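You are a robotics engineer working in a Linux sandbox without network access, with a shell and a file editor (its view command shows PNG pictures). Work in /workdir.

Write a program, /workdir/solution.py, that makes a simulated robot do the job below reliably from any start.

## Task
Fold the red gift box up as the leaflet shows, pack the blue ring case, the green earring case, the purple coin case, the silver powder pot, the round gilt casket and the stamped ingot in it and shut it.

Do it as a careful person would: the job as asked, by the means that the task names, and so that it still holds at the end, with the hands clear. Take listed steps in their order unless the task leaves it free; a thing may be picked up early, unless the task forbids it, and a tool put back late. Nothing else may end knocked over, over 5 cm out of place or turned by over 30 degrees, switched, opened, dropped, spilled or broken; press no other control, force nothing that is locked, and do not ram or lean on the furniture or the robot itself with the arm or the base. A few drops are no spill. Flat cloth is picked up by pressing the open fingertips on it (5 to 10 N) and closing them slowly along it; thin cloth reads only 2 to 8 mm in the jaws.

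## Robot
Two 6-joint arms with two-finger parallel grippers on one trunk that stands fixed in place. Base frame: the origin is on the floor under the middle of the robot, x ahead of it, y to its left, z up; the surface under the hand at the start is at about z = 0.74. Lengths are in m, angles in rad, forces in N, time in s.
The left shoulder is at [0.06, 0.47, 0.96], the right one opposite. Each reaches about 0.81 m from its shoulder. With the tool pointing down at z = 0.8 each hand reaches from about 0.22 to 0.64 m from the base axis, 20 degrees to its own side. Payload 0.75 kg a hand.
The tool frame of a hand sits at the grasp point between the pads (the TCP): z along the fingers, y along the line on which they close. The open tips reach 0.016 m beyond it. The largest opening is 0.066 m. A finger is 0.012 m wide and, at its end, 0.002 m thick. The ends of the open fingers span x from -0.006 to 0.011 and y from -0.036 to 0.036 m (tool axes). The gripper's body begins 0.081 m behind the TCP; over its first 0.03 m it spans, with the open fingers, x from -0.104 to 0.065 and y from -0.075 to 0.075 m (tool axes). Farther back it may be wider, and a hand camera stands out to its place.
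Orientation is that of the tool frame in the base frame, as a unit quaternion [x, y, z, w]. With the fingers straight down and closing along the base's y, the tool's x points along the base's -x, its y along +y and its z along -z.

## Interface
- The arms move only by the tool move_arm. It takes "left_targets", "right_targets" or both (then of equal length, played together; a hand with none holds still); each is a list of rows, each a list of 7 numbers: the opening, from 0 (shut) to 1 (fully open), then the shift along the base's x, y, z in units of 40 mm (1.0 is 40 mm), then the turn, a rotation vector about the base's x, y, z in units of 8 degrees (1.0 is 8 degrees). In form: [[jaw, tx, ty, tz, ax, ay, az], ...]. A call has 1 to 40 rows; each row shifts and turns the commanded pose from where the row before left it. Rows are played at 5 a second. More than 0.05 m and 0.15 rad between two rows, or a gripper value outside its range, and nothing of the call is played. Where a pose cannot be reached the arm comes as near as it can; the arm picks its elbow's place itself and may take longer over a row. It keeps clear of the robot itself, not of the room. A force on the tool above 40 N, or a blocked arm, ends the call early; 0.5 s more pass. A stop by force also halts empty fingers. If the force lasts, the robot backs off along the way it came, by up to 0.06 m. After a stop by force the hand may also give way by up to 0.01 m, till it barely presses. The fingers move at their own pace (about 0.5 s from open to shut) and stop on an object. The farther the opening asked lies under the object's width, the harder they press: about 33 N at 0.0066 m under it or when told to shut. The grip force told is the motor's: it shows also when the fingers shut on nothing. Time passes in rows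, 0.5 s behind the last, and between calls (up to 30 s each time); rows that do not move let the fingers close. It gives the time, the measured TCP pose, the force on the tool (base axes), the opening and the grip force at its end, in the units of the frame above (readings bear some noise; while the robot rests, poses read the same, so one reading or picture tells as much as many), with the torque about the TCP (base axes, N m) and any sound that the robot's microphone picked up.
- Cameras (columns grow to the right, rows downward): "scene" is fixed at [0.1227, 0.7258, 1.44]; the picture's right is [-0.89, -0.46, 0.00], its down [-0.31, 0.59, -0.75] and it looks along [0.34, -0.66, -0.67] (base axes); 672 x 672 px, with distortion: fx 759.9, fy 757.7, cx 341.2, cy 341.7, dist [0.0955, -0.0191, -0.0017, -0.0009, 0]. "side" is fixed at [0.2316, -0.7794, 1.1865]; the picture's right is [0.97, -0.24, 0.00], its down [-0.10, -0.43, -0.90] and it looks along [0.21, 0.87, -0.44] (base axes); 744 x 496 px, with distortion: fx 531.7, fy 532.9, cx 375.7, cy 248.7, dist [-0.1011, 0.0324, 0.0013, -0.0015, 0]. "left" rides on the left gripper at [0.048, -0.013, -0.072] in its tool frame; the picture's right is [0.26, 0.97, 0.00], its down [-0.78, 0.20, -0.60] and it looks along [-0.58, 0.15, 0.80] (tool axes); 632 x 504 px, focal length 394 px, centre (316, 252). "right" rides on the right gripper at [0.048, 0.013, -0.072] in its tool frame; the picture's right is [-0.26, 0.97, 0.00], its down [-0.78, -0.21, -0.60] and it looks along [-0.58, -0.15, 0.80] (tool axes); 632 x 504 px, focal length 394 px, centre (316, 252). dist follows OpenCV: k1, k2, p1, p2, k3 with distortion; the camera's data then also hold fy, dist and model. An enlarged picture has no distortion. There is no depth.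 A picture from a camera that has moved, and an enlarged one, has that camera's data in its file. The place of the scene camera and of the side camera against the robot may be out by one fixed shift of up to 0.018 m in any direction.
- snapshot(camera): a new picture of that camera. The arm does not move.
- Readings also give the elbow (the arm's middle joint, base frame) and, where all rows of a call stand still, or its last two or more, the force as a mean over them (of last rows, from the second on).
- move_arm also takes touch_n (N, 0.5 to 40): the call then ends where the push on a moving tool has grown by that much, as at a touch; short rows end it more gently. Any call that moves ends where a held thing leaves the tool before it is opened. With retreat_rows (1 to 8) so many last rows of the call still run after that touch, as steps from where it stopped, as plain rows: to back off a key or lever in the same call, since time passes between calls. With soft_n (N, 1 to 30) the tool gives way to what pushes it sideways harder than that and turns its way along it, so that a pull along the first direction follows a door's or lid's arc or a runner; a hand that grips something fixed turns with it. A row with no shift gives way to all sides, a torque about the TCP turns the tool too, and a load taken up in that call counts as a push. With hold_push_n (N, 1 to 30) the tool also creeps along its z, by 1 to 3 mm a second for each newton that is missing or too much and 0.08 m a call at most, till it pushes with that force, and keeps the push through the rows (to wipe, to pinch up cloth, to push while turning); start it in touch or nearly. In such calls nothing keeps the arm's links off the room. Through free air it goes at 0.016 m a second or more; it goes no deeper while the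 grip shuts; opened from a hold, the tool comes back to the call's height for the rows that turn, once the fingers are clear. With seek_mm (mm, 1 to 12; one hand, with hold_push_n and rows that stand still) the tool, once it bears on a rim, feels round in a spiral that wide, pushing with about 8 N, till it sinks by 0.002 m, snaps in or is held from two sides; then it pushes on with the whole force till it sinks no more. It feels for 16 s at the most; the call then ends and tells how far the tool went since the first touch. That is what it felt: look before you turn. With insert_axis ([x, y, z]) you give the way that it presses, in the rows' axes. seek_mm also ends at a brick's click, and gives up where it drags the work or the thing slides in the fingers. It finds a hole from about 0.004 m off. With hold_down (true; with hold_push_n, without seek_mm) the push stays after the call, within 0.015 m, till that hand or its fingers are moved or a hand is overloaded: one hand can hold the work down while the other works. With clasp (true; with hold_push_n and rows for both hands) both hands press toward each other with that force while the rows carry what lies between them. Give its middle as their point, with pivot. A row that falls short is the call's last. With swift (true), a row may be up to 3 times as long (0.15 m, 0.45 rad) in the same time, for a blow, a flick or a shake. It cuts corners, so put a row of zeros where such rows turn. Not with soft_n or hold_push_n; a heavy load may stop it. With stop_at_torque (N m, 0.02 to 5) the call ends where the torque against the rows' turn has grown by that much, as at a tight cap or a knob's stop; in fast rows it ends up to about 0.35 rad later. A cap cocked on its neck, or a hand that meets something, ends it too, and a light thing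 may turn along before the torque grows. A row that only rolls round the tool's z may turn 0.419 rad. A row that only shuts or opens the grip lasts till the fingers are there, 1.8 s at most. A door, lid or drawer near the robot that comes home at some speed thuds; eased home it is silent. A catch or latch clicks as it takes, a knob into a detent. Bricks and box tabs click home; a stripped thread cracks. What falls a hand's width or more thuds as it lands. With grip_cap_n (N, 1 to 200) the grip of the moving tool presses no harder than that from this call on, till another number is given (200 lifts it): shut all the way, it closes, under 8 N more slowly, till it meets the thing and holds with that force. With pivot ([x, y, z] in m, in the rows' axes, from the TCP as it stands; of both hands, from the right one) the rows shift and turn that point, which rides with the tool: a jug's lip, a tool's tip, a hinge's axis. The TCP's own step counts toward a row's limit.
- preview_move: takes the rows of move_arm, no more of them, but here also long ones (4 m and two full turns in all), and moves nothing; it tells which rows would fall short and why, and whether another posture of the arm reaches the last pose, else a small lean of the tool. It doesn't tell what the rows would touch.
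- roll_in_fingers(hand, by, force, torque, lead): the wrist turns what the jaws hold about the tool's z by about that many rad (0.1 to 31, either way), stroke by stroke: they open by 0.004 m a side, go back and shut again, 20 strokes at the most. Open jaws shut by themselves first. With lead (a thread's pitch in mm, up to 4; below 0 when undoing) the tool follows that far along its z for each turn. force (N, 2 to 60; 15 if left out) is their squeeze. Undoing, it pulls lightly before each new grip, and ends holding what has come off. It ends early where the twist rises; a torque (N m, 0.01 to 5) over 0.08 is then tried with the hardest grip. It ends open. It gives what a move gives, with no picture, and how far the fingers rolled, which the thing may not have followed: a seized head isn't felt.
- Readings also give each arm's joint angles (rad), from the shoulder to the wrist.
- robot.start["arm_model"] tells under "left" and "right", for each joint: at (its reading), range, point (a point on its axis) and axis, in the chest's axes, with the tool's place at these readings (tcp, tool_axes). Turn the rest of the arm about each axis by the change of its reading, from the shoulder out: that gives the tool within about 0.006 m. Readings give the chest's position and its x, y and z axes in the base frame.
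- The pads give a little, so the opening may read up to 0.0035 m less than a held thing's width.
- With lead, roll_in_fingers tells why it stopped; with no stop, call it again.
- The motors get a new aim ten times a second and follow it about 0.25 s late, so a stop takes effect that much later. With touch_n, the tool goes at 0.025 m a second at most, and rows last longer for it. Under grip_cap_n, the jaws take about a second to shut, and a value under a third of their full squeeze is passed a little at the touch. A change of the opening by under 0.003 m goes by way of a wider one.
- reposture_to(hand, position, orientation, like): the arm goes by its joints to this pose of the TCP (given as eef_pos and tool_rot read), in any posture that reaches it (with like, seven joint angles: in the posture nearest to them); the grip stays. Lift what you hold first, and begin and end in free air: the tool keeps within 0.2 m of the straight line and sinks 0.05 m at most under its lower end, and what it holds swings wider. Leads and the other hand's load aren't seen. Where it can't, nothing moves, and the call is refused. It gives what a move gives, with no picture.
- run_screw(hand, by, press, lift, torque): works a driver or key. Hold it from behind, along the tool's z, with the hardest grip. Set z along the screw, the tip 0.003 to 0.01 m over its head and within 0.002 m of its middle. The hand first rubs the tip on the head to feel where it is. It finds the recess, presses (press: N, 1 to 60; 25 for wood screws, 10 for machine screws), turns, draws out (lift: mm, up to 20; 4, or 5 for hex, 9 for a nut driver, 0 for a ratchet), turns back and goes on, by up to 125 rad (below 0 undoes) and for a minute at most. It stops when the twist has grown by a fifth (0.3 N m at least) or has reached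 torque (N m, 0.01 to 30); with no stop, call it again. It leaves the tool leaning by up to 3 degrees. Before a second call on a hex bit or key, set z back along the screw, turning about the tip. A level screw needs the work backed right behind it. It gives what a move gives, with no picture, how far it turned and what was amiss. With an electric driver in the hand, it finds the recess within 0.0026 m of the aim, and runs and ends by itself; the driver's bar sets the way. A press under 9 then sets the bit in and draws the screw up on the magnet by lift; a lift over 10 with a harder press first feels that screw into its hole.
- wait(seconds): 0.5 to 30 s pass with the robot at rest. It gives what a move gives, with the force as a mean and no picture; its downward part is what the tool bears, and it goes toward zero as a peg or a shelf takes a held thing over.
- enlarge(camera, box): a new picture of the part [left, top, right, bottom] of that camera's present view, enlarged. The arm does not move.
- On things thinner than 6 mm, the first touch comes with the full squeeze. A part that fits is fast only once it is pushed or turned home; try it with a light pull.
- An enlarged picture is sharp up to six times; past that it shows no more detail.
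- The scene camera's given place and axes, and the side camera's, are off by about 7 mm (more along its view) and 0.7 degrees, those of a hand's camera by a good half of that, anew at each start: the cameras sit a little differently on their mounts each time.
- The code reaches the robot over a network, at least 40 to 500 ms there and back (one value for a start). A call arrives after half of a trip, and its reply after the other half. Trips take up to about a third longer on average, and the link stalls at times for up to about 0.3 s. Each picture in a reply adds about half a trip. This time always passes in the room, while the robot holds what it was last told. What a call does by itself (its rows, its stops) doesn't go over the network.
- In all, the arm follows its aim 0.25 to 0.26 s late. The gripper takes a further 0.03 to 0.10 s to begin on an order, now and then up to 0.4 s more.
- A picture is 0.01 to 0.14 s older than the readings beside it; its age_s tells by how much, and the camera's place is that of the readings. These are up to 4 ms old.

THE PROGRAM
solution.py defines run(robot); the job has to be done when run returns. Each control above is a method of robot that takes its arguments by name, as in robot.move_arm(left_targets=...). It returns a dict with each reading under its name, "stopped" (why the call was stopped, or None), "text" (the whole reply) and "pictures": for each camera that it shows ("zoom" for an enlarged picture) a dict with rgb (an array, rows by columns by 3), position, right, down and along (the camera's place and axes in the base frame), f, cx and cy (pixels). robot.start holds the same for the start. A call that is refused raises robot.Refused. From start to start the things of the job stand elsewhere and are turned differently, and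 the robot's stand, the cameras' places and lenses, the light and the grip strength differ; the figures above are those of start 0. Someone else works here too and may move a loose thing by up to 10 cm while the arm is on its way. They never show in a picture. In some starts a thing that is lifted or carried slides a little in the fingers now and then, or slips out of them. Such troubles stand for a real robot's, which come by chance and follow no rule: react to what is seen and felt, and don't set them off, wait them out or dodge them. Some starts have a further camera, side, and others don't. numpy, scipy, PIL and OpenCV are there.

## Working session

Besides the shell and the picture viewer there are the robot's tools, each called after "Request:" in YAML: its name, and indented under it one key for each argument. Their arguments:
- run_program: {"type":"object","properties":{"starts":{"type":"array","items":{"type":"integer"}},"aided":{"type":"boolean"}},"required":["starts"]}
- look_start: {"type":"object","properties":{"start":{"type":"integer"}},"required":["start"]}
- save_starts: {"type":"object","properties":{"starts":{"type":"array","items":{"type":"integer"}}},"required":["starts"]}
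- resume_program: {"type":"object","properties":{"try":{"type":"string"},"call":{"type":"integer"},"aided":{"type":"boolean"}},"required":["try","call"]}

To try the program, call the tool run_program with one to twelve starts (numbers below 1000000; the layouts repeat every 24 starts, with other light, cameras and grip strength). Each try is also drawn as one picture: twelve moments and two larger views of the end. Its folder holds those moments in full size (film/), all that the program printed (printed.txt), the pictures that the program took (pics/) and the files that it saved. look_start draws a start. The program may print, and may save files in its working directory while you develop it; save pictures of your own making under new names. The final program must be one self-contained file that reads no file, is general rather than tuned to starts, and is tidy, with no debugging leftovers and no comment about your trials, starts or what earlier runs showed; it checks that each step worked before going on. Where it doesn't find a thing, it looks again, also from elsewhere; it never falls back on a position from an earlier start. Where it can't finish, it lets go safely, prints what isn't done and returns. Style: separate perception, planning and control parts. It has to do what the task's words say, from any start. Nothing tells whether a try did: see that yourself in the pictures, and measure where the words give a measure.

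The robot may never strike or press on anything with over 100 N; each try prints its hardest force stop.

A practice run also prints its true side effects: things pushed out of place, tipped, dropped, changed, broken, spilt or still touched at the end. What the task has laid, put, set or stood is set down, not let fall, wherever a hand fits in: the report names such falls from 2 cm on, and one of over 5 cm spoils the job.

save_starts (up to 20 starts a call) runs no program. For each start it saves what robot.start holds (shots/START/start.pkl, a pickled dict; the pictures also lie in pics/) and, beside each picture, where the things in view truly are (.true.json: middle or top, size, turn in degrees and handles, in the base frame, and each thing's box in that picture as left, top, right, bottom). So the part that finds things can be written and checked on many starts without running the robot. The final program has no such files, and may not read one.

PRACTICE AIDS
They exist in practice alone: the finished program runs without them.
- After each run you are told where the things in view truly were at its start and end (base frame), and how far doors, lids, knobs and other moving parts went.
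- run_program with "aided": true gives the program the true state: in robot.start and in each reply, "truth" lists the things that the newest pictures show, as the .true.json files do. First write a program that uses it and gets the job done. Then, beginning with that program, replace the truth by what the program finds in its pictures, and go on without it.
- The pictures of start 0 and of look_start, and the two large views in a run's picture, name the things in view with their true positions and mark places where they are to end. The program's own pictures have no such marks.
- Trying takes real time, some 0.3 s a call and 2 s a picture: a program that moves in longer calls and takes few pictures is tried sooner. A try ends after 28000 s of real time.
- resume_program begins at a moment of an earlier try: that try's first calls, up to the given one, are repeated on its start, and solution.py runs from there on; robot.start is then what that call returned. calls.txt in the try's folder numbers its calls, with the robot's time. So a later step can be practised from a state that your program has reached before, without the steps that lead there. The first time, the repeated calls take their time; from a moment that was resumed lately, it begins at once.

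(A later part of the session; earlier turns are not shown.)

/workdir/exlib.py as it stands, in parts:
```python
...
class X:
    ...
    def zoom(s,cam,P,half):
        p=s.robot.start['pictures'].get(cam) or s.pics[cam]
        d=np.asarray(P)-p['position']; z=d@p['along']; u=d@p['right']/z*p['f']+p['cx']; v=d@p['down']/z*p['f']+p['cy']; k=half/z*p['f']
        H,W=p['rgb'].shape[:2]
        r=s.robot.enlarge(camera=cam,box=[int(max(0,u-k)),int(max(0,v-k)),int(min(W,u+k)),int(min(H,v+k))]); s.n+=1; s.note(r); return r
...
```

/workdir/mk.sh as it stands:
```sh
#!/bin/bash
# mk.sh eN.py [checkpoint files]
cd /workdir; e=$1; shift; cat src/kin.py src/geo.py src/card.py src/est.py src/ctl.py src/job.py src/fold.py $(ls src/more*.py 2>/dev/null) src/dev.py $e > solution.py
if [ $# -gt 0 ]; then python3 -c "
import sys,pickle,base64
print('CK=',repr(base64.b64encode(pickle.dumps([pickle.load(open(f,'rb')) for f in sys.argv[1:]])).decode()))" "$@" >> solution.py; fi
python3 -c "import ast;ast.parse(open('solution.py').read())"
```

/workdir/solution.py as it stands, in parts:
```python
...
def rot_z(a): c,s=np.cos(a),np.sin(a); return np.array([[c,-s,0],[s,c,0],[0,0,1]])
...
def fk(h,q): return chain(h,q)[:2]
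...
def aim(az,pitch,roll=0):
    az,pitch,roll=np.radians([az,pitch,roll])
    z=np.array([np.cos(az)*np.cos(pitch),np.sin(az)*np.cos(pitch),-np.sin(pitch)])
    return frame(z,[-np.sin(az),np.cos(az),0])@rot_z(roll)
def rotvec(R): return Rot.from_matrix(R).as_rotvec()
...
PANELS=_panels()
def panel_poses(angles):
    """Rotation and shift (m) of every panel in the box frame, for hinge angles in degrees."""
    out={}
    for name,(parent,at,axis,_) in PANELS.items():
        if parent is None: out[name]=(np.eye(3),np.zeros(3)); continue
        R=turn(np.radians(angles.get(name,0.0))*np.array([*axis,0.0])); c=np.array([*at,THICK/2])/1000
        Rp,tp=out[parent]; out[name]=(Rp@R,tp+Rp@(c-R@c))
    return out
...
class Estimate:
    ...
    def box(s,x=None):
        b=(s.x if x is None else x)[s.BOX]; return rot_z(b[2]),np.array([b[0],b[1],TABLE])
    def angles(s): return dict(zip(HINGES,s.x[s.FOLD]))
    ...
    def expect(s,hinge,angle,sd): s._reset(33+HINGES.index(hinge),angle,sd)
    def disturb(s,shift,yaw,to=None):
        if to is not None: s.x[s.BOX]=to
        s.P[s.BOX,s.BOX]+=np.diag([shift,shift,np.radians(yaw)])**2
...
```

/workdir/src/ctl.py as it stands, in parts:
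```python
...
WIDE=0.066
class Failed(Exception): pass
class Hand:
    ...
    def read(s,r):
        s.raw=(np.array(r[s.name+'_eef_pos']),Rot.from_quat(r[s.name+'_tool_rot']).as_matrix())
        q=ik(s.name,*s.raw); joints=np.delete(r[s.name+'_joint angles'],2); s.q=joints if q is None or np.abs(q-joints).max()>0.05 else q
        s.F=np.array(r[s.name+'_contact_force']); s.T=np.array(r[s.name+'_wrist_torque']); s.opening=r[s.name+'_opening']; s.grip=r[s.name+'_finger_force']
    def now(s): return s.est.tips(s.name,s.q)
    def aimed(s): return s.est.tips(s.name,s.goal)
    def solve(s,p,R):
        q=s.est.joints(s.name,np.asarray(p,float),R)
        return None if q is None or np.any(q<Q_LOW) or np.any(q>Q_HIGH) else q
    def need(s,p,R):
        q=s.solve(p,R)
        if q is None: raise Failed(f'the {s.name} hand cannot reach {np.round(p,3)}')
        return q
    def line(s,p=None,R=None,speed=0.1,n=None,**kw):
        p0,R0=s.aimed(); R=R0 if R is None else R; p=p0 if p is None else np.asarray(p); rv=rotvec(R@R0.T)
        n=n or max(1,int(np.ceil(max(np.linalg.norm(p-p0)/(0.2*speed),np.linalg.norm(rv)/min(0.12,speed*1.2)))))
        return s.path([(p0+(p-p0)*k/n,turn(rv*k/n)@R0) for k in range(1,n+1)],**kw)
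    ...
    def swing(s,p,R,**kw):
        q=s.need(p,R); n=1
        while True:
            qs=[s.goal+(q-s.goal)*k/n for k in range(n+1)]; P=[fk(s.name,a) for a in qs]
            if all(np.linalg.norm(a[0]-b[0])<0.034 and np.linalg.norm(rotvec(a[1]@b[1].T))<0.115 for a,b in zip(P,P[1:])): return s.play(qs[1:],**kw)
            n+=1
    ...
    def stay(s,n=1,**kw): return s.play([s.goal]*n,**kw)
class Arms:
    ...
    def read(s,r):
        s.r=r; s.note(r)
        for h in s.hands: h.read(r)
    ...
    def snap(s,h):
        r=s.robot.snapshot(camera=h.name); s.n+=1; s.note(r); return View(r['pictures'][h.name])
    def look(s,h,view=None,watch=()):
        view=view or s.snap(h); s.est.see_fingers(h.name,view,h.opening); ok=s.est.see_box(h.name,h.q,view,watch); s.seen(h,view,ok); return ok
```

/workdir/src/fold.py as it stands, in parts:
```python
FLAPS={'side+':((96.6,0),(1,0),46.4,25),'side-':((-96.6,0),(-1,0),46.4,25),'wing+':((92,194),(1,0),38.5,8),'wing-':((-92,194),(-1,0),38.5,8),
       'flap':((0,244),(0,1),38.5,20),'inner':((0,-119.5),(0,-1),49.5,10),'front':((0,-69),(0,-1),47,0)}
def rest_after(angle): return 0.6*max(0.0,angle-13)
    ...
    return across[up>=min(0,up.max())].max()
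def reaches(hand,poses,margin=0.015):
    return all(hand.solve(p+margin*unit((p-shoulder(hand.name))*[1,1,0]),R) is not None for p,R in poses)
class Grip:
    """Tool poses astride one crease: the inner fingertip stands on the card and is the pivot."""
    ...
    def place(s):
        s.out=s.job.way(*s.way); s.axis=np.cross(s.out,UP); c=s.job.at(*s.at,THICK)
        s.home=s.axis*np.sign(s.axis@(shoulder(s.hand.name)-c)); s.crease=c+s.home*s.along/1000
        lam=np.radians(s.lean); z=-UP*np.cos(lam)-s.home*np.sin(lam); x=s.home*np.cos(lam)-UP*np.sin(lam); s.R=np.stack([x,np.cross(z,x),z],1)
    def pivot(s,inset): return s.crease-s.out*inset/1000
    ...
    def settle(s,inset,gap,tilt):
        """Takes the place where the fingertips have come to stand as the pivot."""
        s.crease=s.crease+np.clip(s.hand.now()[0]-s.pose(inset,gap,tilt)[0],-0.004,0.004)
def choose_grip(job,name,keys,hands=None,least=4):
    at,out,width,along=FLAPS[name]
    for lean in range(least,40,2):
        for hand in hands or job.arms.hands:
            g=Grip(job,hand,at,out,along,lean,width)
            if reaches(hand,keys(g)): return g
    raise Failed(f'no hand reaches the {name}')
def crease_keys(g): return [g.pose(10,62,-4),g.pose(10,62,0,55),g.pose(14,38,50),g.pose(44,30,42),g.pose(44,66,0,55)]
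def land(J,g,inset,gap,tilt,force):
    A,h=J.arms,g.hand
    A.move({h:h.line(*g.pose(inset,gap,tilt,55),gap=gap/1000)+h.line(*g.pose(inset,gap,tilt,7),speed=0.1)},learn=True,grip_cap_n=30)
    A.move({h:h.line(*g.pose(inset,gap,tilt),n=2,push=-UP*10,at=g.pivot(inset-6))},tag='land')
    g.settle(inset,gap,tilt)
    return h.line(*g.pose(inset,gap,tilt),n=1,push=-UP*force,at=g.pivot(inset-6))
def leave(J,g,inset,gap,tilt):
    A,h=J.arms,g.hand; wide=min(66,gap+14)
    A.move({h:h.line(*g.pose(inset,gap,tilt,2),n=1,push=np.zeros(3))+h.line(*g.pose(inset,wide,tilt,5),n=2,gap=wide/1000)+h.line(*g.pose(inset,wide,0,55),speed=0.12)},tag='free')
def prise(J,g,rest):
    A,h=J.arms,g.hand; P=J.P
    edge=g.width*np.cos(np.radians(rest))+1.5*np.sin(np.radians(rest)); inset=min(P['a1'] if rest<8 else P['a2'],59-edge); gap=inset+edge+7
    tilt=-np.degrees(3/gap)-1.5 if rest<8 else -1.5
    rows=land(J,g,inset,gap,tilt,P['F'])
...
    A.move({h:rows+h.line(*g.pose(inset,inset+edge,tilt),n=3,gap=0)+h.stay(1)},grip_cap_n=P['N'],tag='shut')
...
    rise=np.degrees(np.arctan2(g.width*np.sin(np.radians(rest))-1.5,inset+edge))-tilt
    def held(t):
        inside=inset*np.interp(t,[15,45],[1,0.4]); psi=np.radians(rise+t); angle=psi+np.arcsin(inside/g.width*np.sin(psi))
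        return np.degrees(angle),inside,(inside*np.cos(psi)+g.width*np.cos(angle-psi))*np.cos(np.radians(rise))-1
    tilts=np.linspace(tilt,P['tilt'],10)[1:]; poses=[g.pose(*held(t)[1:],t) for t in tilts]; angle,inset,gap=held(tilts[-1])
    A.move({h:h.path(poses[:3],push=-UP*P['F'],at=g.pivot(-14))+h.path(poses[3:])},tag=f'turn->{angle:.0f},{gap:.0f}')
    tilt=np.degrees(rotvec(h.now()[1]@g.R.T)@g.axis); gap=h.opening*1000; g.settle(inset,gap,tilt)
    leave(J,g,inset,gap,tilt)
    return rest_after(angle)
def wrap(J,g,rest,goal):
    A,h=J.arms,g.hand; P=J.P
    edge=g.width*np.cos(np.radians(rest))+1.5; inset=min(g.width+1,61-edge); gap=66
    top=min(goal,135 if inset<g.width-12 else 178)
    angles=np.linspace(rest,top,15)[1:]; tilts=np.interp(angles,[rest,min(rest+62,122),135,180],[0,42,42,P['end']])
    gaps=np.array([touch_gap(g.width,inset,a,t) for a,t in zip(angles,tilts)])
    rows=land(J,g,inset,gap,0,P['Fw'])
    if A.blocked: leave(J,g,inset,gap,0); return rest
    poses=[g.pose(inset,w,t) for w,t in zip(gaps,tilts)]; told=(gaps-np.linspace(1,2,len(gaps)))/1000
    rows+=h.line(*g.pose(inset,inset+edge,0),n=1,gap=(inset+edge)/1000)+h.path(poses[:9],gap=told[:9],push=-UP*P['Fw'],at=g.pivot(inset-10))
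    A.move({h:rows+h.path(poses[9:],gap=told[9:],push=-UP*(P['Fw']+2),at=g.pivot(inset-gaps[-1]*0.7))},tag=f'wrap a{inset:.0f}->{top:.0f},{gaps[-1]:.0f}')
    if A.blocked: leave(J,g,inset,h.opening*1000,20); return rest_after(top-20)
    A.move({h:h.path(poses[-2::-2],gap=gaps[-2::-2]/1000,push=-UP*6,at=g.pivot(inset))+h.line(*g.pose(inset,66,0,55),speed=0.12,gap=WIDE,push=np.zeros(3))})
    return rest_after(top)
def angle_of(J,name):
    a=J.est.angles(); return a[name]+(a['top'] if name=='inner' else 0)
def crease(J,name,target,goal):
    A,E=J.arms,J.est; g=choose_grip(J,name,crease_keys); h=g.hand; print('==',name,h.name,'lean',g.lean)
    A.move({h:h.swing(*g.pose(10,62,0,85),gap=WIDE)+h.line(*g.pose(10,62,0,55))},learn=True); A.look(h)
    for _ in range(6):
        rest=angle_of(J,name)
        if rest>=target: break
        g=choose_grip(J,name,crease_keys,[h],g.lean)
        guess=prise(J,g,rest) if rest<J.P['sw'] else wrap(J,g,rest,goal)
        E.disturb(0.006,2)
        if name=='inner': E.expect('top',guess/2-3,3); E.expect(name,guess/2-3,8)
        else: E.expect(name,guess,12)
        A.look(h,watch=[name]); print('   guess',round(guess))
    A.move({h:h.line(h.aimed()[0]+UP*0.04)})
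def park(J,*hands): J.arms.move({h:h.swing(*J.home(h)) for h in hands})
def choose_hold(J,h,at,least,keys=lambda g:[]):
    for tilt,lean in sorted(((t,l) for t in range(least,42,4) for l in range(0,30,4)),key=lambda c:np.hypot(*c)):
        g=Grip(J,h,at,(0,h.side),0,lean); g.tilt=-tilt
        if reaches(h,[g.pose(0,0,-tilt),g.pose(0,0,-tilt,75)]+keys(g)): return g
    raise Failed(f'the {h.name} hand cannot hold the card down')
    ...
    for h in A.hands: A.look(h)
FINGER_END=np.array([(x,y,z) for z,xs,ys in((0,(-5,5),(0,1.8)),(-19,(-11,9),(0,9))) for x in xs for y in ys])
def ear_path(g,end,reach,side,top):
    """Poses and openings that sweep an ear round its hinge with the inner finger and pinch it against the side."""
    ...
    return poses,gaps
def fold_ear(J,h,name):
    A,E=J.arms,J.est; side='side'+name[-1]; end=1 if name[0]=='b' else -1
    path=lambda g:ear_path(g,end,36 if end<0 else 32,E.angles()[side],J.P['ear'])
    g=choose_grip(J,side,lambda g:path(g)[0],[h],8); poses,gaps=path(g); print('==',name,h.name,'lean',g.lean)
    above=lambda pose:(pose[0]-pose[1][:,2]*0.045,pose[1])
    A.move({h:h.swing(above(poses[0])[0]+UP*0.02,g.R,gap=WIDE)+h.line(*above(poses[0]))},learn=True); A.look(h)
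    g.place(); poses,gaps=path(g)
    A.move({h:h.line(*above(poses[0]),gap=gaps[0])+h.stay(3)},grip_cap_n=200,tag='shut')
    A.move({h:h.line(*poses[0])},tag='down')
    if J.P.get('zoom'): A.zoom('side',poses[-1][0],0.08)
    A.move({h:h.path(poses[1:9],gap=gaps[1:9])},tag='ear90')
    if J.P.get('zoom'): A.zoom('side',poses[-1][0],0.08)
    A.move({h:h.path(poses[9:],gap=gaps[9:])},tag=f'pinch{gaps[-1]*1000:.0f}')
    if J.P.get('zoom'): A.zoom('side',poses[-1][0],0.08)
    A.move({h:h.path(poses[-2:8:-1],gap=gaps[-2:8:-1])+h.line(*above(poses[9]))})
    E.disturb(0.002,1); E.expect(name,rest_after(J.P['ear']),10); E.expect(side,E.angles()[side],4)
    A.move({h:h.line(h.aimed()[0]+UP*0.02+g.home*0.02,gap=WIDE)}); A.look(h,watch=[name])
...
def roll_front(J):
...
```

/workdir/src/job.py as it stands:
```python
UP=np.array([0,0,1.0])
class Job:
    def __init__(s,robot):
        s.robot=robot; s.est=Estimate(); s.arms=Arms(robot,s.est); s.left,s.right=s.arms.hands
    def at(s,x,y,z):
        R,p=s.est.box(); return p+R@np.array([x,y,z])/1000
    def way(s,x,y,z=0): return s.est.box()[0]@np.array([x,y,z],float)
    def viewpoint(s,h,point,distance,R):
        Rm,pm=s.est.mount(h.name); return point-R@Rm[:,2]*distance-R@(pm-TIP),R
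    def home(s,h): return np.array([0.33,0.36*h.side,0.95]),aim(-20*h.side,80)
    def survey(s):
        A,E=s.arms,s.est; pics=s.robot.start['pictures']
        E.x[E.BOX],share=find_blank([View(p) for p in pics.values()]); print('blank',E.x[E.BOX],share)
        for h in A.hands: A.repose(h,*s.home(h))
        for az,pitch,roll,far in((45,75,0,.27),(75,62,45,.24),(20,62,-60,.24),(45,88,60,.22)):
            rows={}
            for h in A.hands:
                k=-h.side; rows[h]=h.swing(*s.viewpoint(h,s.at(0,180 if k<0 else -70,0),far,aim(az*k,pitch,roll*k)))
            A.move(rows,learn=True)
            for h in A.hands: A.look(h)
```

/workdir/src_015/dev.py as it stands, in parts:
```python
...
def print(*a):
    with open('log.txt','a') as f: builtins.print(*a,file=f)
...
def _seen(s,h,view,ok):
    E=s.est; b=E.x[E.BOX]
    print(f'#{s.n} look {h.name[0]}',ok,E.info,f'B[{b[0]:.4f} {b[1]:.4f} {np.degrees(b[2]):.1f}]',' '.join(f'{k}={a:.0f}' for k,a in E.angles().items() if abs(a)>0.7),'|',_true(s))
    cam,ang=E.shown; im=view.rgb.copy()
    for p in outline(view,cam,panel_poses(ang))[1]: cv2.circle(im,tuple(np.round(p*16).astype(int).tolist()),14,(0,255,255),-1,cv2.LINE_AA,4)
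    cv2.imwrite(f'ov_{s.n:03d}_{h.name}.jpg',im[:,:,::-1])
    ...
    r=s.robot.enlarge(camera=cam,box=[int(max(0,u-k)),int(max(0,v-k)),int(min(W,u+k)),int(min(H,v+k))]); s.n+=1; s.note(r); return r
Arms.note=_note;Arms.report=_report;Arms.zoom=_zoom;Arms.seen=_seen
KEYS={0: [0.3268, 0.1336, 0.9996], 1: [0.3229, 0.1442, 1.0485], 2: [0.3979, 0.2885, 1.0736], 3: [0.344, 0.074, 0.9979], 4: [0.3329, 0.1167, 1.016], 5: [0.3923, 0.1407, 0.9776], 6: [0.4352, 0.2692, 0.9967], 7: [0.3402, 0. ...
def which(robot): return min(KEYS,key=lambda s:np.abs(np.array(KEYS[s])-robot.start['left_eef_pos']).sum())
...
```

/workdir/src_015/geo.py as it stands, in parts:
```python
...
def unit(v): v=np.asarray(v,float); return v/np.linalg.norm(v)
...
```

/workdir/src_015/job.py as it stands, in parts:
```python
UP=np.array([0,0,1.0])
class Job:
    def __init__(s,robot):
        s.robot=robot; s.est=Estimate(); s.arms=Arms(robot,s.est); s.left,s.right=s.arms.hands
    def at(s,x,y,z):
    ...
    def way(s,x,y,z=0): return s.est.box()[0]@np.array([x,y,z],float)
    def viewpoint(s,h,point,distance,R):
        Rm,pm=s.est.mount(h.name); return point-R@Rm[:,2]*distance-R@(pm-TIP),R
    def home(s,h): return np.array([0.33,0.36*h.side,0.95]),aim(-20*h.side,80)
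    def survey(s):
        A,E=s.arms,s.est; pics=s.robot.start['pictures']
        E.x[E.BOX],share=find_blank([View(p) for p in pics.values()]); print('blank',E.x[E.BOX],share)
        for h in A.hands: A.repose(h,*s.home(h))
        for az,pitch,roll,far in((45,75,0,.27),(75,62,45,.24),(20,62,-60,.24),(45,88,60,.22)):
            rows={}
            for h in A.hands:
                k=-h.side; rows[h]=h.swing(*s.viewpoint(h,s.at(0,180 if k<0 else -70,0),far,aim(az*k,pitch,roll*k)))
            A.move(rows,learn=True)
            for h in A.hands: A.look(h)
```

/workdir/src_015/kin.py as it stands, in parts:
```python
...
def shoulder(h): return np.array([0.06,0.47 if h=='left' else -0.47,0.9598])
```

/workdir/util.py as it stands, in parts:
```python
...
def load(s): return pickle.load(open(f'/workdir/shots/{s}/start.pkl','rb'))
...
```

View /workdir/tmp/m.png

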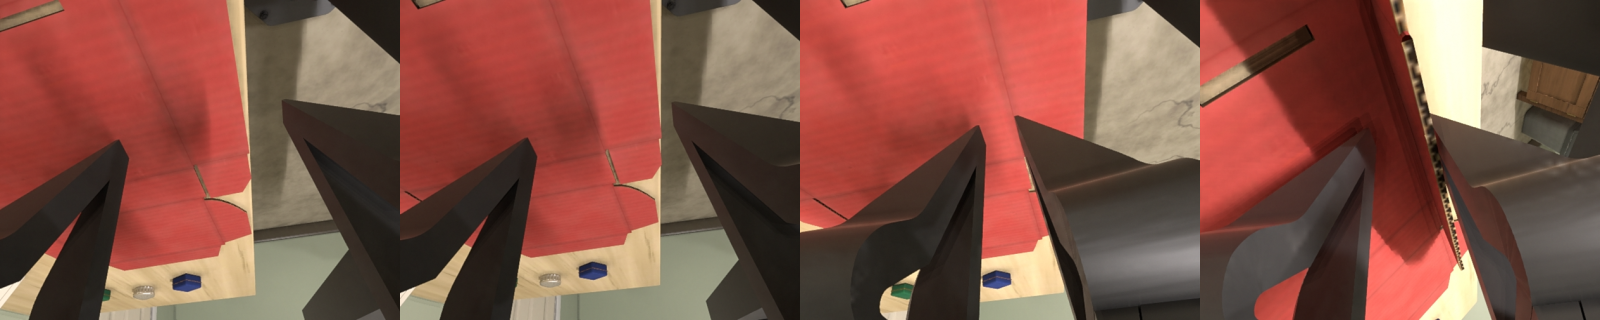

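```bash
cd /workdir; python3 - <<'EOF'
s=open('src/fold.py').read()
a=s.index("def land(J"); b=s.index("def wrap(J")
s=s[:a]+'''def land(J,g,inset,gap,tilt,force):
    A,h=J.arms,g.hand
    A.move({h:h.line(*g.pose(inset,gap,tilt,55),gap=gap/1000)+h.line(*g.pose(inset,gap,tilt,7),speed=0.1)},learn=True,grip_cap_n=30); g.idle=h.T.copy()
    A.move({h:h.line(*g.pose(inset,gap,tilt),n=2,push=-UP*10,at=g.pivot(inset-6))},tag='land')
    g.settle(inset,gap,tilt)
    return h.line(*g.pose(inset,gap,tilt),n=1,push=-UP*force,at=g.pivot(inset-6))
def leave(J,g,inset,gap,tilt):
    A,h=J.arms,g.hand; wide=min(66,gap+14)
    A.move({h:h.line(*g.pose(inset,gap,tilt,2),n=1,push=np.zeros(3))+h.line(*g.pose(inset,wide,tilt,5),n=2,gap=wide/1000)+h.line(*g.pose(inset,wide,0,55),speed=0.12,gap=WIDE)},grip_cap_n=30)
    if A.blocked: A.move({h:h.line(h.aimed()[0]+UP*0.02,gap=WIDE)+h.line(*g.pose(inset,66,0,55))})
def prise(J,g,rest,trim):
    A,h=J.arms,g.hand; P=J.P
    edge=g.width*np.cos(np.radians(rest))+1.5*np.sin(np.radians(rest)); inset=min(P['a1'] if rest<8 else P['a2'],59.5-edge); gap=inset+edge+6.5
    tilt=-np.degrees(3/gap)-1.5+trim if rest<8 else -1.5
    rows=land(J,g,inset,gap,tilt,P['F'])
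    for _ in range(6):
        lever=-(h.T-g.idle)@g.axis; print('   lever',round(lever,2),'tilt',round(tilt,1))
        if A.blocked or lever>0.15: break
        tilt+=0.7; A.move({h:h.line(*g.pose(inset,gap,tilt),n=1,push=-UP*10,at=g.pivot(inset-6))},tag='level'); g.settle(inset,gap,tilt)
        rows=h.line(*g.pose(inset,gap,tilt),n=1,push=-UP*P['F'],at=g.pivot(inset-6))
    if A.blocked: leave(J,g,inset,gap,tilt); return rest
    A.move({h:rows+h.line(*g.pose(inset,inset+edge,tilt),n=3,gap=0)+h.stay(1)},grip_cap_n=P['N'],tag='shut')
    if A.blocked or h.opening*1000<edge-8: leave(J,g,inset,h.opening*1000,tilt); return rest
    rise=np.degrees(np.arctan2(g.width*np.sin(np.radians(rest))-1.5,inset+edge))-tilt
    def held(t):
        inside=inset*np.interp(t,[15,45],[1,0.4]); psi=np.radians(rise+t); angle=psi+np.arcsin(inside/g.width*np.sin(psi))
        return np.degrees(angle),inside,(inside*np.cos(psi)+g.width*np.cos(angle-psi))*np.cos(np.radians(rise))-1
    tilts=np.linspace(tilt,P['tilt'],10)[1:]; poses=[g.pose(*held(t)[1:],t) for t in tilts]; told=np.array([held(t)[2]-12 for t in tilts])/1000; angle,inset,gap=held(tilts[-1])
    A.move({h:h.path(poses[:3],gap=told[:3],push=-UP*P['F'],at=g.pivot(-14))+h.path(poses[3:],gap=told[3:])},tag=f'turn->{angle:.0f},{gap:.0f}')
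    tilt=np.degrees(rotvec(h.now()[1]@g.R.T)@g.axis); gap=h.opening*1000; g.settle(inset,gap,tilt)
    leave(J,g,inset,gap,tilt)
    return rest_after(angle)
'''+s[b:]
a=s.index("def crease(J"); b=s.index("def park(J")
s=s[:a]+'''def locate(J,h,watch=None):
    """Looks from where the hand is, then from farther off, till the picture shows the box."""
    A,E=J.arms,J.est
    if A.look(h,watch=watch): return True
    back=h.aimed(); point=J.middle_of(watch) if watch else J.at(0,30,0); k=-h.side
    for az,pitch,roll in((45,75,0),(75,62,45),(20,62,-60)):
        pose=J.viewpoint(h,point,0.25,aim(az*k,pitch,roll*k))
        if h.solve(*pose) is None: continue
        A.move({h:h.line(h.aimed()[0]+UP*0.03,gap=WIDE)+h.swing(*pose)},learn=True); E.loose=np.hypot(E.loose,[0.008,0.04])
        if A.look(h,watch=watch): A.move({h:h.swing(back[0]+UP*0.03,back[1])+h.line(*back)},learn=True); return True
    raise Failed('the box is not where it should be')
def crease(J,name,target,goal):
    A,E=J.arms,J.est; g=choose_grip(J,name,crease_keys); h=g.hand; print('==',name,h.name,'lean',g.lean); trim=0
    A.move({h:h.swing(*g.pose(10,62,0,85),gap=WIDE)+h.line(*g.pose(10,62,0,55))},learn=True); locate(J,h)
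    for _ in range(8):
        rest=angle_of(J,name)
        if rest>=target: break
        g=choose_grip(J,name,crease_keys,[h],g.lean)
        guess=prise(J,g,rest,trim) if rest<J.P['sw'] else wrap(J,g,rest,goal)
        E.disturb(0.007,2.5)
        if name=='inner': E.expect('top',guess/2-3,3); E.expect(name,guess/2-3,20)
        else: E.expect(name,guess,30)
        locate(J,h,name); print('   guess',round(guess)); trim-=0.8
        if rest>60 and angle_of(J,name)<rest+2: break
    A.move({h:h.line(h.aimed()[0]+UP*0.04)})
'''+s[b:]
a=s.index("def choose_hold("); b=s.index("FINGER_END=")
s=s[:a]+'''def choose_hold(J,h,at,least,height=0):
    for tilt,lean in sorted(((t,l) for t in range(least,50,4) for l in range(0,30,4)),key=lambda c:np.hypot(*c)):
        g=Grip(J,h,at,(0,h.side),0,lean); g.tilt=-tilt; g.crease=g.crease+UP*height/1000
        if reaches(h,[g.pose(0,0,-tilt),g.pose(0,0,-tilt,75)]): return g
    raise Failed(f'the {h.name} hand cannot hold the card down')
def hold(J,g,force):
    A,h=J.arms,g.hand
    A.move({h:h.swing(*g.pose(0,0,g.tilt,75),gap=0.0)+h.line(*g.pose(0,0,g.tilt,8))},learn=True,grip_cap_n=30)
    A.move({h:h.line(*g.pose(0,0,g.tilt),n=2,push=-UP*7)},tag='land'); g.settle(0,0,g.tilt)
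    return {h:h.line(*g.pose(0,0,g.tilt),n=1,push=-UP*force)}
def let_go(J,*hands):
    for h in hands: h.goal=h.q
    J.arms.move({h:h.line(h.aimed()[0]+UP*0.003,n=1,push=np.zeros(3))+h.line(h.aimed()[0]+UP*0.075) for h in hands})
def wall_pose(g,angle,depth,back=0.0,tilt=None):
    a=np.radians(angle); r=g.width-depth+back
    return g.pose(-r*np.cos(a),0,angle-90 if tilt is None else tilt,r*np.sin(a)-1.5)
def carry(J,to,name,hands=None):
    """Slides the box to a new place, holding it by a standing wall."""
    A,E=J.arms,J.est; to=np.array(to,float)
    def moved(pose,u):
        b0=E.x[E.BOX]; b=b0+(to-b0)*u; T=rot_z(b[2]-b0[2]); return np.r_[b[:2],0]+T@(pose[0]-np.r_[b0[:2],0]),T@pose[1]
    angle=E.angles()[name]; keys=lambda g:[p for d in(0,70) for p in(wall_pose(g,angle,20,d),moved(wall_pose(g,angle,20,d),1))]
    g=choose_grip(J,name,keys,hands,0); h=g.hand; print('== carry',h.name,g.lean,E.x[E.BOX],to); grasp=wall_pose(g,angle,20)
    A.move({h:h.swing(*wall_pose(g,angle,20,70),gap=0.04)+h.line(*wall_pose(g,angle,20,30))},learn=True,grip_cap_n=30)
    A.move({h:h.line(*grasp)+h.stay(3,gap=0)},tag='grasp')
    start=h.now(); n=int(max(np.linalg.norm(moved(start,1)[0]-start[0])/0.012,abs(to[2]-E.x[32])/0.05))+1
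    A.move({h:h.path([moved(start,k/n) for k in range(1,n+1)])},tag='carry')
    end=h.now(); yaw=rotvec(end[1]@start[1].T)[2]; E.disturb(0.004,2,np.r_[(end[0]+rot_z(yaw)@(np.r_[E.x[30:32],0]-start[0]))[:2],E.x[32]+yaw]); print('   felt',E.x[E.BOX])
    A.move({h:h.stay(2,gap=0.03)+h.line(end[0]-end[1][:,2]*0.08,gap=WIDE)}); locate(J,h)
    return h
'''+s[b:]
a=s.index("def fold_ear(J"); b=s.index("ROLL=")
s=s[:a]+'''def fold_ear(J,h,name):
    A,E=J.arms,J.est; side='side'+name[-1]; end=1 if name[0]=='b' else -1
    path=lambda g:ear_path(g,end,36 if end<0 else 32,E.angles()[side],J.P['ear'])
    g=choose_grip(J,side,lambda g:path(g)[0],[h],8); poses,gaps=path(g); print('==',name,h.name,'lean',g.lean)
    above=lambda pose:(pose[0]-pose[1][:,2]*0.045,pose[1])
    A.move({h:h.swing(above(poses[0])[0]+UP*0.02,g.R,gap=WIDE)+h.line(*above(poses[0]))},learn=True); A.look(h)
    g.place(); poses,gaps=path(g)
    A.move({h:h.line(*above(poses[0]),gap=gaps[0])+h.stay(3)+h.line(*poses[0])},grip_cap_n=200,tag='down')
    A.move({h:h.path(poses[1:9],gap=gaps[1:9])},tag='ear90')
    if J.P.get('zoom'): A.zoom('side',poses[-1][0],0.08)
    A.move({h:h.path(poses[9:],gap=gaps[9:])},tag=f'pinch{gaps[-1]*1000:.0f}')
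    if J.P.get('zoom'): A.zoom('side',poses[-1][0],0.08)
    A.move({h:h.path(poses[-2:8:-1],gap=gaps[-2:8:-1])+h.line(*above(poses[9]))+h.line(h.aimed()[0]+UP*0.02+g.home*0.03,gap=WIDE)})
    E.disturb(0.002,1); E.expect(name,rest_after(J.P['ear']),30); E.expect(side,E.angles()[side],4); A.look(h,watch=name)
'''+s[b:]
s=s.replace("def reaches(hand,poses,margin=0.015)","def reaches(hand,poses,margin=0.01)")
s+='''    A.move({h:h.line(*g.pose(8.5,30,0,19),gap=0.03)+h.line(*g.pose(8.5,30,0,90),gap=WIDE)},tag='off'); A.zoom('side',J.at(0,-69,30),0.13)
    for n in('side+','side-','front','top','inner','fear+','fear-'): E.expect(n,90,3)
    E.disturb(0.004,1.5)
def lid_point(angle,back,out=0.0,share=0.58):
    """Y and height (mm) of a point on the lid's outside, so far back from the flap's crease."""
    b=np.radians(min(90,angle*np.interp(angle,[90,180],[share,0.5]))); a=np.radians(angle)
    return np.array([69,1.5])+47*np.array([np.cos(b),np.sin(b)])+(128-back)*np.array([np.cos(a),np.sin(a)])+out*np.array([np.sin(a),-np.cos(a)])
def lift_lid(J):
    A,E,h=J.arms,J.est,J.left; fold=E.angles()['flap']
    def pose(g,angle,back=0):
        tilt=np.interp(angle,[0,55],[fold-90,32]); y,z=lid_point(angle,0)+(20+back)*np.array([-np.sin(np.radians(tilt)),np.cos(np.radians(tilt))])
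        return g.pose(244-y,0,tilt,z-3)
    g=choose_grip(J,'flap',lambda g:[pose(g,0),pose(g,0,70),pose(g,55),pose(g,28,40)],[h],0); print('== lift lid',g.lean)
    A.move({h:h.swing(*pose(g,0,70),gap=WIDE)},learn=True); locate(J,h); g.place()
    A.move({h:h.line(*pose(g,0),gap=0.03)+h.stay(4,gap=0)},grip_cap_n=10,tag='grasp')
    A.move({h:h.path([pose(g,a) for a in np.linspace(0,55,12)[1:]])},tag='lift'); A.zoom('side',J.at(0,100,50),0.18)
    A.move({h:h.path([pose(g,a) for a in np.linspace(55,24,6)[1:]])+h.stay(2,gap=0.04)+h.line(*pose(g,24,60),gap=WIDE)},tag='lower'); A.zoom('side',J.at(0,100,50),0.18)
def push_lid(J):
    A,E,h=J.arms,J.est,J.left
    def pose(g,angle,back=20,out=3):
        y,z=lid_point(angle,back,out); return g.pose(244-y,0,np.interp(angle,[120,180],[-48,-38]),z-3)
    first=lambda g,z:g.pose(-22,0,-48,z)
    g=choose_grip(J,'flap',lambda g:[first(g,80),first(g,8)]+[pose(g,a) for a in range(10,185,10)],[h],0); print('== push lid',g.lean)
    A.move({h:h.line(h.aimed()[0]+J.way(0,0.05))+h.swing(*first(g,90),gap=0)+h.line(*first(g,12))},learn=True,grip_cap_n=30)
    A.move({h:h.line(*g.pose(6,0,-48,12))},tag='under'); A.zoom('side',J.at(0,100,50),0.18)
    for a,b in((12,90),(90,150),(150,165),(165,174),(174,181)):
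        A.move({h:h.path([pose(g,t) for t in np.linspace(a,b,max(3,(b-a)//6))[1:]])},tag=f'lid{b}'); A.zoom('side',J.at(0,20,50),0.15)
    y,z=lid_point(181,20,3)
    A.move({h:h.line(*g.pose(244-y+6,0,-38,z-3),n=3,push=-UP*8+J.way(0,-5))},tag='press'); A.zoom('side',J.at(0,20,50),0.15)
    let_go(J,h); A.zoom('side',J.at(0,20,50),0.15)
'''
open('src/fold.py','w').write(s)
s=open('src/job.py').read()
s=s.replace("    def viewpoint(","""    def middle_of(s,name):
        R,t=panel_poses(s.est.angles())[name]; return s.at(*(R@np.r_[np.mean(PANELS[name][3][0],0),0]+t*1000))
    def viewpoint(""")
open('src/job.py','w').write(s)
s=open('src/ctl.py').read()
s=s.replace("def look(s,h,view=None,watch=()):\n        view=view or s.snap(h);","def look(s,h,view=None,watch=None):\n        view=view or s.snap(h); s.dump(h,watch);")
open('src/ctl.py','w').write(s)
s=open('src/dev.py').read()
s=s.replace("Arms.note=_note;","""def _dump(s,h,watch):
    with open('looks.pkl','ab') as f: pickle.dump(dict(n=s.n,h=h.name,q=h.q,opening=h.opening,watch=watch,est={k:v for k,v in s.est.__dict__.items() if k!='shown'}),f)
Arms.dump=_dump;Arms.note=_note;""").replace("ok,E.info,f'B","ok,E.info,E.own or '',f'B")
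open('src/dev.py','w').write(s)
EOF
cat > e12.py <<'EOF'
def job(J):
    A,E=J.arms,J.est; L,R=A.hands; J.survey(); park(J,L,R); y=J.at(0,55,0)[1]-0.055
    crease(J,'side-',75,146); park(J,L,R); carry(J,(0.40,y,0),'side-'); park(J,L,R)
    crease(J,'side+',75,146); park(J,L,R)
    if abs(E.x[30]-0.4)>0.012 or abs(E.x[32])>0.08: carry(J,(0.40,y,0),'side-'); park(J,L,R)
    A.move(hold(J,choose_hold(J,L,(0,95),16),14))
    for n in('fear-','fear+'): fold_ear(J,R,n)
    park(J,R); let_go(J,L); park(J,L); A.move(hold(J,choose_hold(J,R,(0,-100),16),14))
    for n in('bear-','bear+'): fold_ear(J,L,n)
    park(J,L); let_go(J,R)
    crease(J,'inner',20,0); park(J,L,R)
    A.move(hold(J,choose_hold(J,L,(0,35),36),18)); roll_front(J); park(J,R); let_go(J,L); park(J,L)
    crease(J,'wing+',80,165); crease(J,'flap',95,178); park(J,L,R); carry(J,(0.435,y,0),'front',[R]); park(J,R)
    crease(J,'wing-',80,165); park(J,L,R)
    A.move(hold(J,choose_hold(J,R,(0,-66),38,47),10)); lift_lid(J); push_lid(J); let_go(J,R); park(J,L,R); A.zoom('side',J.at(0,20,50),0.15)
def run(robot):
    J=Job(robot); J.k=which(robot)
    J.P=dict(a1=11,a2=14,F=21,N=12,tilt=50,Fw=18,end=18,sw=33,ear=155,zoom=1)
    try: job(J)
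    except Exception as e:
        import traceback; print(traceback.format_exc()[-900:])
EOF
./mk.sh e12.py
cat > dry.py <<'EOF'
# kinematic dry run of an experiment: ideal robot, no vision
import sys,builtins
src=open('solution.py').read(); G={}; exec(src,G); globals().update({k:v for k,v in G.items() if k!='print'})
STARTS={0:(.438,-.005,19),1:(.475,.004,-6),2:(.425,.047,-24),3:(.447,-.121,-11),4:(.447,-.114,13),5:(.456,-.042,3),6:(.455,-.005,2),7:(.461,-.071,20),8:(.455,.085,25),9:(.419,-.042,7),10:(.429,-.106,-8),11:(.479,.035,2),12:(.473,-.032,22),13:(.467,-.121,14),14:(.454,-.03,-10),15:(.455,-.056,7),16:(.433,-.053,17),17:(.425,-.102,-8),18:(.467,-.01,10),19:(.431,-.095,25),20:(.45,-.073,-2),21:(.431,-.061,13),22:(.485,.01,-6),23:(.439,.069,-11)}
import util
out=[]; G['print']=lambda *a:out.append(' '.join(map(str,a)))
def move(s,steps,learn=False,tag='free',**kw):
    s.blocked=False; rows,owner=s.rows(steps); s.t+=len(owner)*0.2+0.9
    for h,v in steps.items(): h.q=h.goal; h.cmd=v[-1][1:]; h.opening=max(h.gap,0.045); h.T=h.T*0
    return True
def repose(s,h,p,R): h.q=h.goal=h.need(p,R); h.cmd=fk(h.name,h.q)
def look(s,*a,**k): s.t+=1.3; return True
Arms.move=move; Arms.repose=repose; Arms.look=look; Arms.zoom=lambda *a:None; Arms.t=0
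class Rb: pass
for k in map(int,sys.argv[1:]) if len(sys.argv)>1 else STARTS:
    r=Rb(); r.start=util.load(k); x,y,a=STARTS[k]; G['find_blank']=lambda v:(np.array([x,y,np.radians(a)]),1); r.start['pictures']={}; r.start['text']=''; out.clear()
    G['run'](r); print(k,' '.join(l[3:].replace(' lean ',':').replace(' left','L').replace(' right','R').split('[')[0] for l in out if l.startswith('==')),[l[-150:] for l in out if 'Traceback' in l or 'Error' in l or 'Failed' in l])
EOF
python3 dry.py
```

```text
0 side-L:14 carryL 0  side+R:28 fear-R:8 fear+R:8 bear-L:8 bear+L:10 innerR:22 front:0 wing+L:4 flapL:4 carryR 0  wing-L:4 lift lid 0 push lid 0 []
1 side-R:34 carryL 0  side+L:30 fear-R:8 fear+R:10 bear-L:8 bear+L:8 innerR:26 front:0 wing+L:4 flapL:4 carryR 0  wing-L:4 lift lid 0 push lid 0 []
2 side-R:18 carryL 0  side+L:18 fear-R:8 fear+R:22 bear-L:8 bear+L:8 ['ile "<string>", line 692, in job\n  File "<string>", line 513, in crease\n  File "<string>", line 451, in choose_grip\nFailed: no hand reaches the inner\n']
3 side-R:4 carryR 0  side+R:4 fear-R:8 fear+R:8 bear-L:8 ['e "<string>", line 690, in job\n  File "<string>", line 572, in fold_ear\n  File "<string>", line 451, in choose_grip\nFailed: no hand reaches the side+\n']
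4 side-R:10 carryR 0  side+R:4 fear-R:8 fear+R:8 bear-L:8 ['e "<string>", line 690, in job\n  File "<string>", line 572, in fold_ear\n  File "<string>", line 451, in choose_grip\nFailed: no hand reaches the side+\n']
5 side-R:24 carryL 0  side+R:18 fear-R:8 fear+R:8 bear-L:8 bear+L:20 innerR:8 front:0 wing+L:4 flapL:4 carryR 0  wing-L:4 lift lid 0 push lid 0 []
6 side-L:32 carryL 0  side+R:30 fear-R:8 fear+R:8 bear-L:8 bear+L:10 innerR:22 front:0 wing+L:4 flapL:4 carryR 0  wing-L:4 lift lid 0 push lid 0 []
7 side-L:34 carryR 0  side+R:8 fear-R:8 fear+R:8 bear-L:8 bear+L:30 innerR:4 front:0 wing+L:4 flapL:4 carryR 0  wing-L:4 lift lid 10 push lid 0 []
8  ['ine 415, in survey\n  File "<string>", line 337, in swing\n  File "<string>", line 329, in need\nFailed: the right hand cannot reach [0.409 0.061 0.828]\n']
9 side-R:16 carryL 0  side+R:18 fear-R:8 fear+R:8 bear-L:8 bear+L:20 innerR:8 front:0 wing+L:4 flapL:4 carryR 0  wing-L:4 lift lid 0 push lid 0 []
10 side-R:4 carryL 0  side+R:4 fear-R:8 fear+R:8 bear-L:8 ['e "<string>", line 690, in job\n  File "<string>", line 572, in fold_ear\n  File "<string>", line 451, in choose_grip\nFailed: no hand reaches the side+\n']
11 side-L:30 carryL 0  side+L:20 fear-R:8 fear+R:18 bear-L:8 bear+L:8 ['ile "<string>", line 692, in job\n  File "<string>", line 513, in crease\n  File "<string>", line 451, in choose_grip\nFailed: no hand reaches the inner\n']
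12 side-L:26 carryR 0  side+R:20 fear-R:8 fear+R:8 bear-L:8 bear+L:18 innerR:10 front:0 wing+L:4 flapL:4 carryR 0  wing-L:4 lift lid 0 push lid 0 []
13 side-R:20 carryR 0  side+R:4 fear-R:8 fear+R:8 bear-L:8 ['e "<string>", line 690, in job\n  File "<string>", line 572, in fold_ear\n  File "<string>", line 451, in choose_grip\nFailed: no hand reaches the side+\n']
14 side-R:16 carryL 0  side+R:22 fear-R:8 fear+R:8 bear-L:8 bear+L:16 innerR:12 front:0 wing+L:4 flapL:4 carryR 0  wing-L:4 lift lid 0 push lid 0 []
15 side-R:24 carryL 0  side+R:14 fear-R:8 fear+R:8 bear-L:8 bear+L:24 innerR:4 front:0 wing+L:4 flapL:4 carryR 0  wing-L:4 lift lid 4 push lid 0 []
16 side-L:26 carryR 0  side+R:14 fear-R:8 fear+R:8 bear-L:8 bear+L:24 innerR:4 front:0 wing+L:4 flapL:4 carryR 0  wing-L:4 lift lid 4 push lid 0 []
17 side-R:4 carryL 0  side+R:4 fear-R:8 fear+R:8 bear-L:8 ['e "<string>", line 690, in job\n  File "<string>", line 572, in fold_ear\n  File "<string>", line 451, in choose_grip\nFailed: no hand reaches the side+\n']
18 side-L:28 carryL 0  side+R:28 fear-R:8 fear+R:8 bear-L:8 bear+L:10 innerR:20 front:0 wing+L:4 flapL:4 carryR 0  wing-L:4 lift lid 0 push lid 0 []
19 side-R:22 carryR 0  side+R:4 fear-R:8 fear+R:8 bear-L:8 ['e "<string>", line 690, in job\n  File "<string>", line 572, in fold_ear\n  File "<string>", line 451, in choose_grip\nFailed: no hand reaches the side+\n']
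20 side-R:12 carryL 0  side+R:10 fear-R:8 fear+R:8 bear-L:8 bear+L:30 innerR:4 front:0 wing+L:4 flapL:4 carryR 0  wing-L:4 lift lid 10 push lid 0 []
21 side-R:20 carryL 0  side+R:12 fear-R:8 fear+R:8 bear-L:8 bear+L:26 innerR:4 front:0 wing+L:4 flapL:4 carryR 0  wing-L:4 lift lid 6 push lid 0 []
22 side-R:38 carryL 0  side+L:28 fear-R:8 fear+R:12 bear-L:8 bear+L:8 innerR:30 front:0 wing+L:4 flapL:4 carryR 0  wing-L:4 lift lid 0 push lid 0 []
23 side-L:18 carryL 0  side+L:10 fear-R:8 fear+R:30 bear-L:8 bear+L:8 ['ile "<string>", line 692, in job\n  File "<string>", line 513, in crease\n  File "<string>", line 451, in choose_grip\nFailed: no hand reaches the inner\n']
```

```bash
cd /workdir; sed -i "s/46.4,25),'side-':((-96.6,0),(-1,0),46.4,25)/46.4,40),'side-':((-96.6,0),(-1,0),46.4,40)/" src/fold.py; sed -i 's/0\.40,y,0/0.39,y,0/g; s/E.x\[30\]-0.4)/E.x[30]-0.39)/' e12.py
python3 - <<'EOF'
s=open('src/job.py').read()
s=s.replace("""    def home(s,h)""","""    def view_of(s,h,point,distance,R):
        for back in np.arange(0,0.2,0.02):
            pose=s.viewpoint(h,point+back*unit((shoulder(h.name)-point)*[1,1,0]),distance,R)
            if reaches(h,[pose]): return pose
        raise Failed('no view')
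    def home(s,h)""").replace("h.swing(*s.viewpoint(","h.swing(*s.view_of(")
open('src/job.py','w').write(s)
EOF
./mk.sh e12.py; python3 dry.py | cut -c1-170
```

```text
0 side-L:10 carryL 0  side+R:20 fear-R:8 fear+R:8 bear-L:8 bear+L:8 innerR:20 front:0 wing+L:4 flapL:4 carryR 0  wing-L:4 lift lid 0 push lid 0 []
1 side-R:30 carryL 0  side+L:20 fear-R:8 fear+R:8 bear-L:8 bear+L:8 innerR:24 front:0 wing+L:4 flapL:4 carryR 0  wing-L:4 lift lid 0 push lid 0 []
2 side-R:14 carryL 0  side+L:10 fear-R:8 fear+R:18 bear-L:8 bear+L:8 ['ile "<string>", line 697, in job\n  File "<string>", line 518, in crease\n  File "<string>", line 4
3 side-R:4 carryL 0  side+R:4 fear-R:8 fear+R:8 bear-L:8 ['e "<string>", line 695, in job\n  File "<string>", line 577, in fold_ear\n  File "<string>", line 456, in choos
4 side-R:6 carryR 0  side+R:4 fear-R:8 fear+R:8 bear-L:8 ['e "<string>", line 695, in job\n  File "<string>", line 577, in fold_ear\n  File "<string>", line 456, in choos
5 side-R:22 carryL 0  side+R:10 fear-R:8 fear+R:8 bear-L:8 bear+L:18 innerR:4 front:0 wing+L:4 flapL:4 carryR 0  wing-L:4 lift lid 0 push lid 0 []
6 side-L:28 carryL 0  side+R:20 fear-R:8 fear+R:8 bear-L:8 bear+L:8 innerR:20 front:0 wing+L:4 flapL:4 carryR 0  wing-L:4 lift lid 0 push lid 0 []
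7 side-L:30 carryR 0  side+R:4 fear-R:8 fear+R:8 bear-L:8 bear+L:26 innerR:4 front:0 wing+L:4 flapL:4 carryR 0  wing-L:4 lift lid 10 push lid 0 []
8 side-L:4 carryL 0  side+L:4 fear-R:8 fear+R:30 bear-L:8 bear+L:8 innerL:36 ['ine 486, in prise\n  File "<string>", line 335, in path\n  File "<string>", line 329, in ne
9 side-R:12 carryL 0  side+R:10 fear-R:8 fear+R:8 bear-L:8 bear+L:18 innerR:4 front:0 wing+L:4 flapL:4 carryR 0  wing-L:4 lift lid 0 push lid 0 []
10 side-R:4 carryL 0  side+R:4 fear-R:8 fear+R:8 bear-L:8 bear+L:38 innerR:4 front:0 wing+L:4 flapL:12 carryR 0  wing-L:10 lift lid 22 push lid 8 []
11 side-L:26 carryL 0  side+L:12 fear-R:8 fear+R:16 bear-L:8 bear+L:8 ['ile "<string>", line 697, in job\n  File "<string>", line 518, in crease\n  File "<string>", line 
12 side-L:22 carryL 0  side+R:12 fear-R:8 fear+R:8 bear-L:8 bear+L:16 innerR:8 front:0 wing+L:4 flapL:4 carryR 0  wing-L:4 lift lid 0 push lid 0 []
13 side-R:16 carryR 0  side+R:4 fear-R:8 fear+R:8 bear-L:8 ['e "<string>", line 695, in job\n  File "<string>", line 577, in fold_ear\n  File "<string>", line 456, in cho
14 side-R:12 carryL 0  side+R:12 fear-R:8 fear+R:8 bear-L:8 bear+L:14 innerR:10 front:0 wing+L:4 flapL:4 carryR 0  wing-L:4 lift lid 0 push lid 0 []
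15 side-R:22 carryL 0  side+R:6 fear-R:8 fear+R:8 bear-L:8 bear+L:22 innerR:4 front:0 wing+L:4 flapL:4 carryR 0  wing-L:4 lift lid 4 push lid 0 []
16 side-L:20 carryL 0  side+R:6 fear-R:8 fear+R:8 bear-L:8 bear+L:22 innerR:4 front:0 wing+L:4 flapL:4 carryR 0  wing-L:4 lift lid 4 push lid 0 []
17 side-R:4 carryL 0  side+R:4 fear-R:8 fear+R:8 bear-L:8 bear+L:38 innerR:4 front:0 wing+L:4 flapL:10 carryR 0  wing-L:8 lift lid 20 push lid 6 []
18 side-L:24 carryL 0  side+R:18 fear-R:8 fear+R:8 bear-L:8 bear+L:8 innerR:18 front:0 wing+L:4 flapL:4 carryR 0  wing-L:4 lift lid 0 push lid 0 []
19 side-R:20 carryR 0  side+R:4 fear-R:8 fear+R:8 bear-L:8 bear+L:36 innerR:4 front:0 wing+L:4 flapL:10 carryR 0  wing-L:8 lift lid 20 push lid 6 []
20 side-R:8 carryL 0  side+R:4 fear-R:8 fear+R:8 bear-L:8 bear+L:26 innerR:4 front:0 wing+L:4 flapL:4 carryR 0  wing-L:4 lift lid 10 push lid 0 []
21 side-R:16 carryL 0  side+R:4 fear-R:8 fear+R:8 bear-L:8 bear+L:24 innerR:4 front:0 wing+L:4 flapL:4 carryR 0  wing-L:4 lift lid 6 push lid 0 []
22 side-R:34 carryL 0  side+L:18 fear-R:8 fear+R:8 bear-L:8 bear+L:8 innerR:28 front:0 wing+L:4 flapL:4 carryR 0  wing-L:4 lift lid 0 push lid 0 []
23 side-L:16 carryL 0  side+L:4 fear-R:8 fear+R:26 bear-L:8 bear+L:8 ['ile "<string>", line 697, in job\n  File "<string>", line 518, in crease\n  File "<string>", line 4
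```

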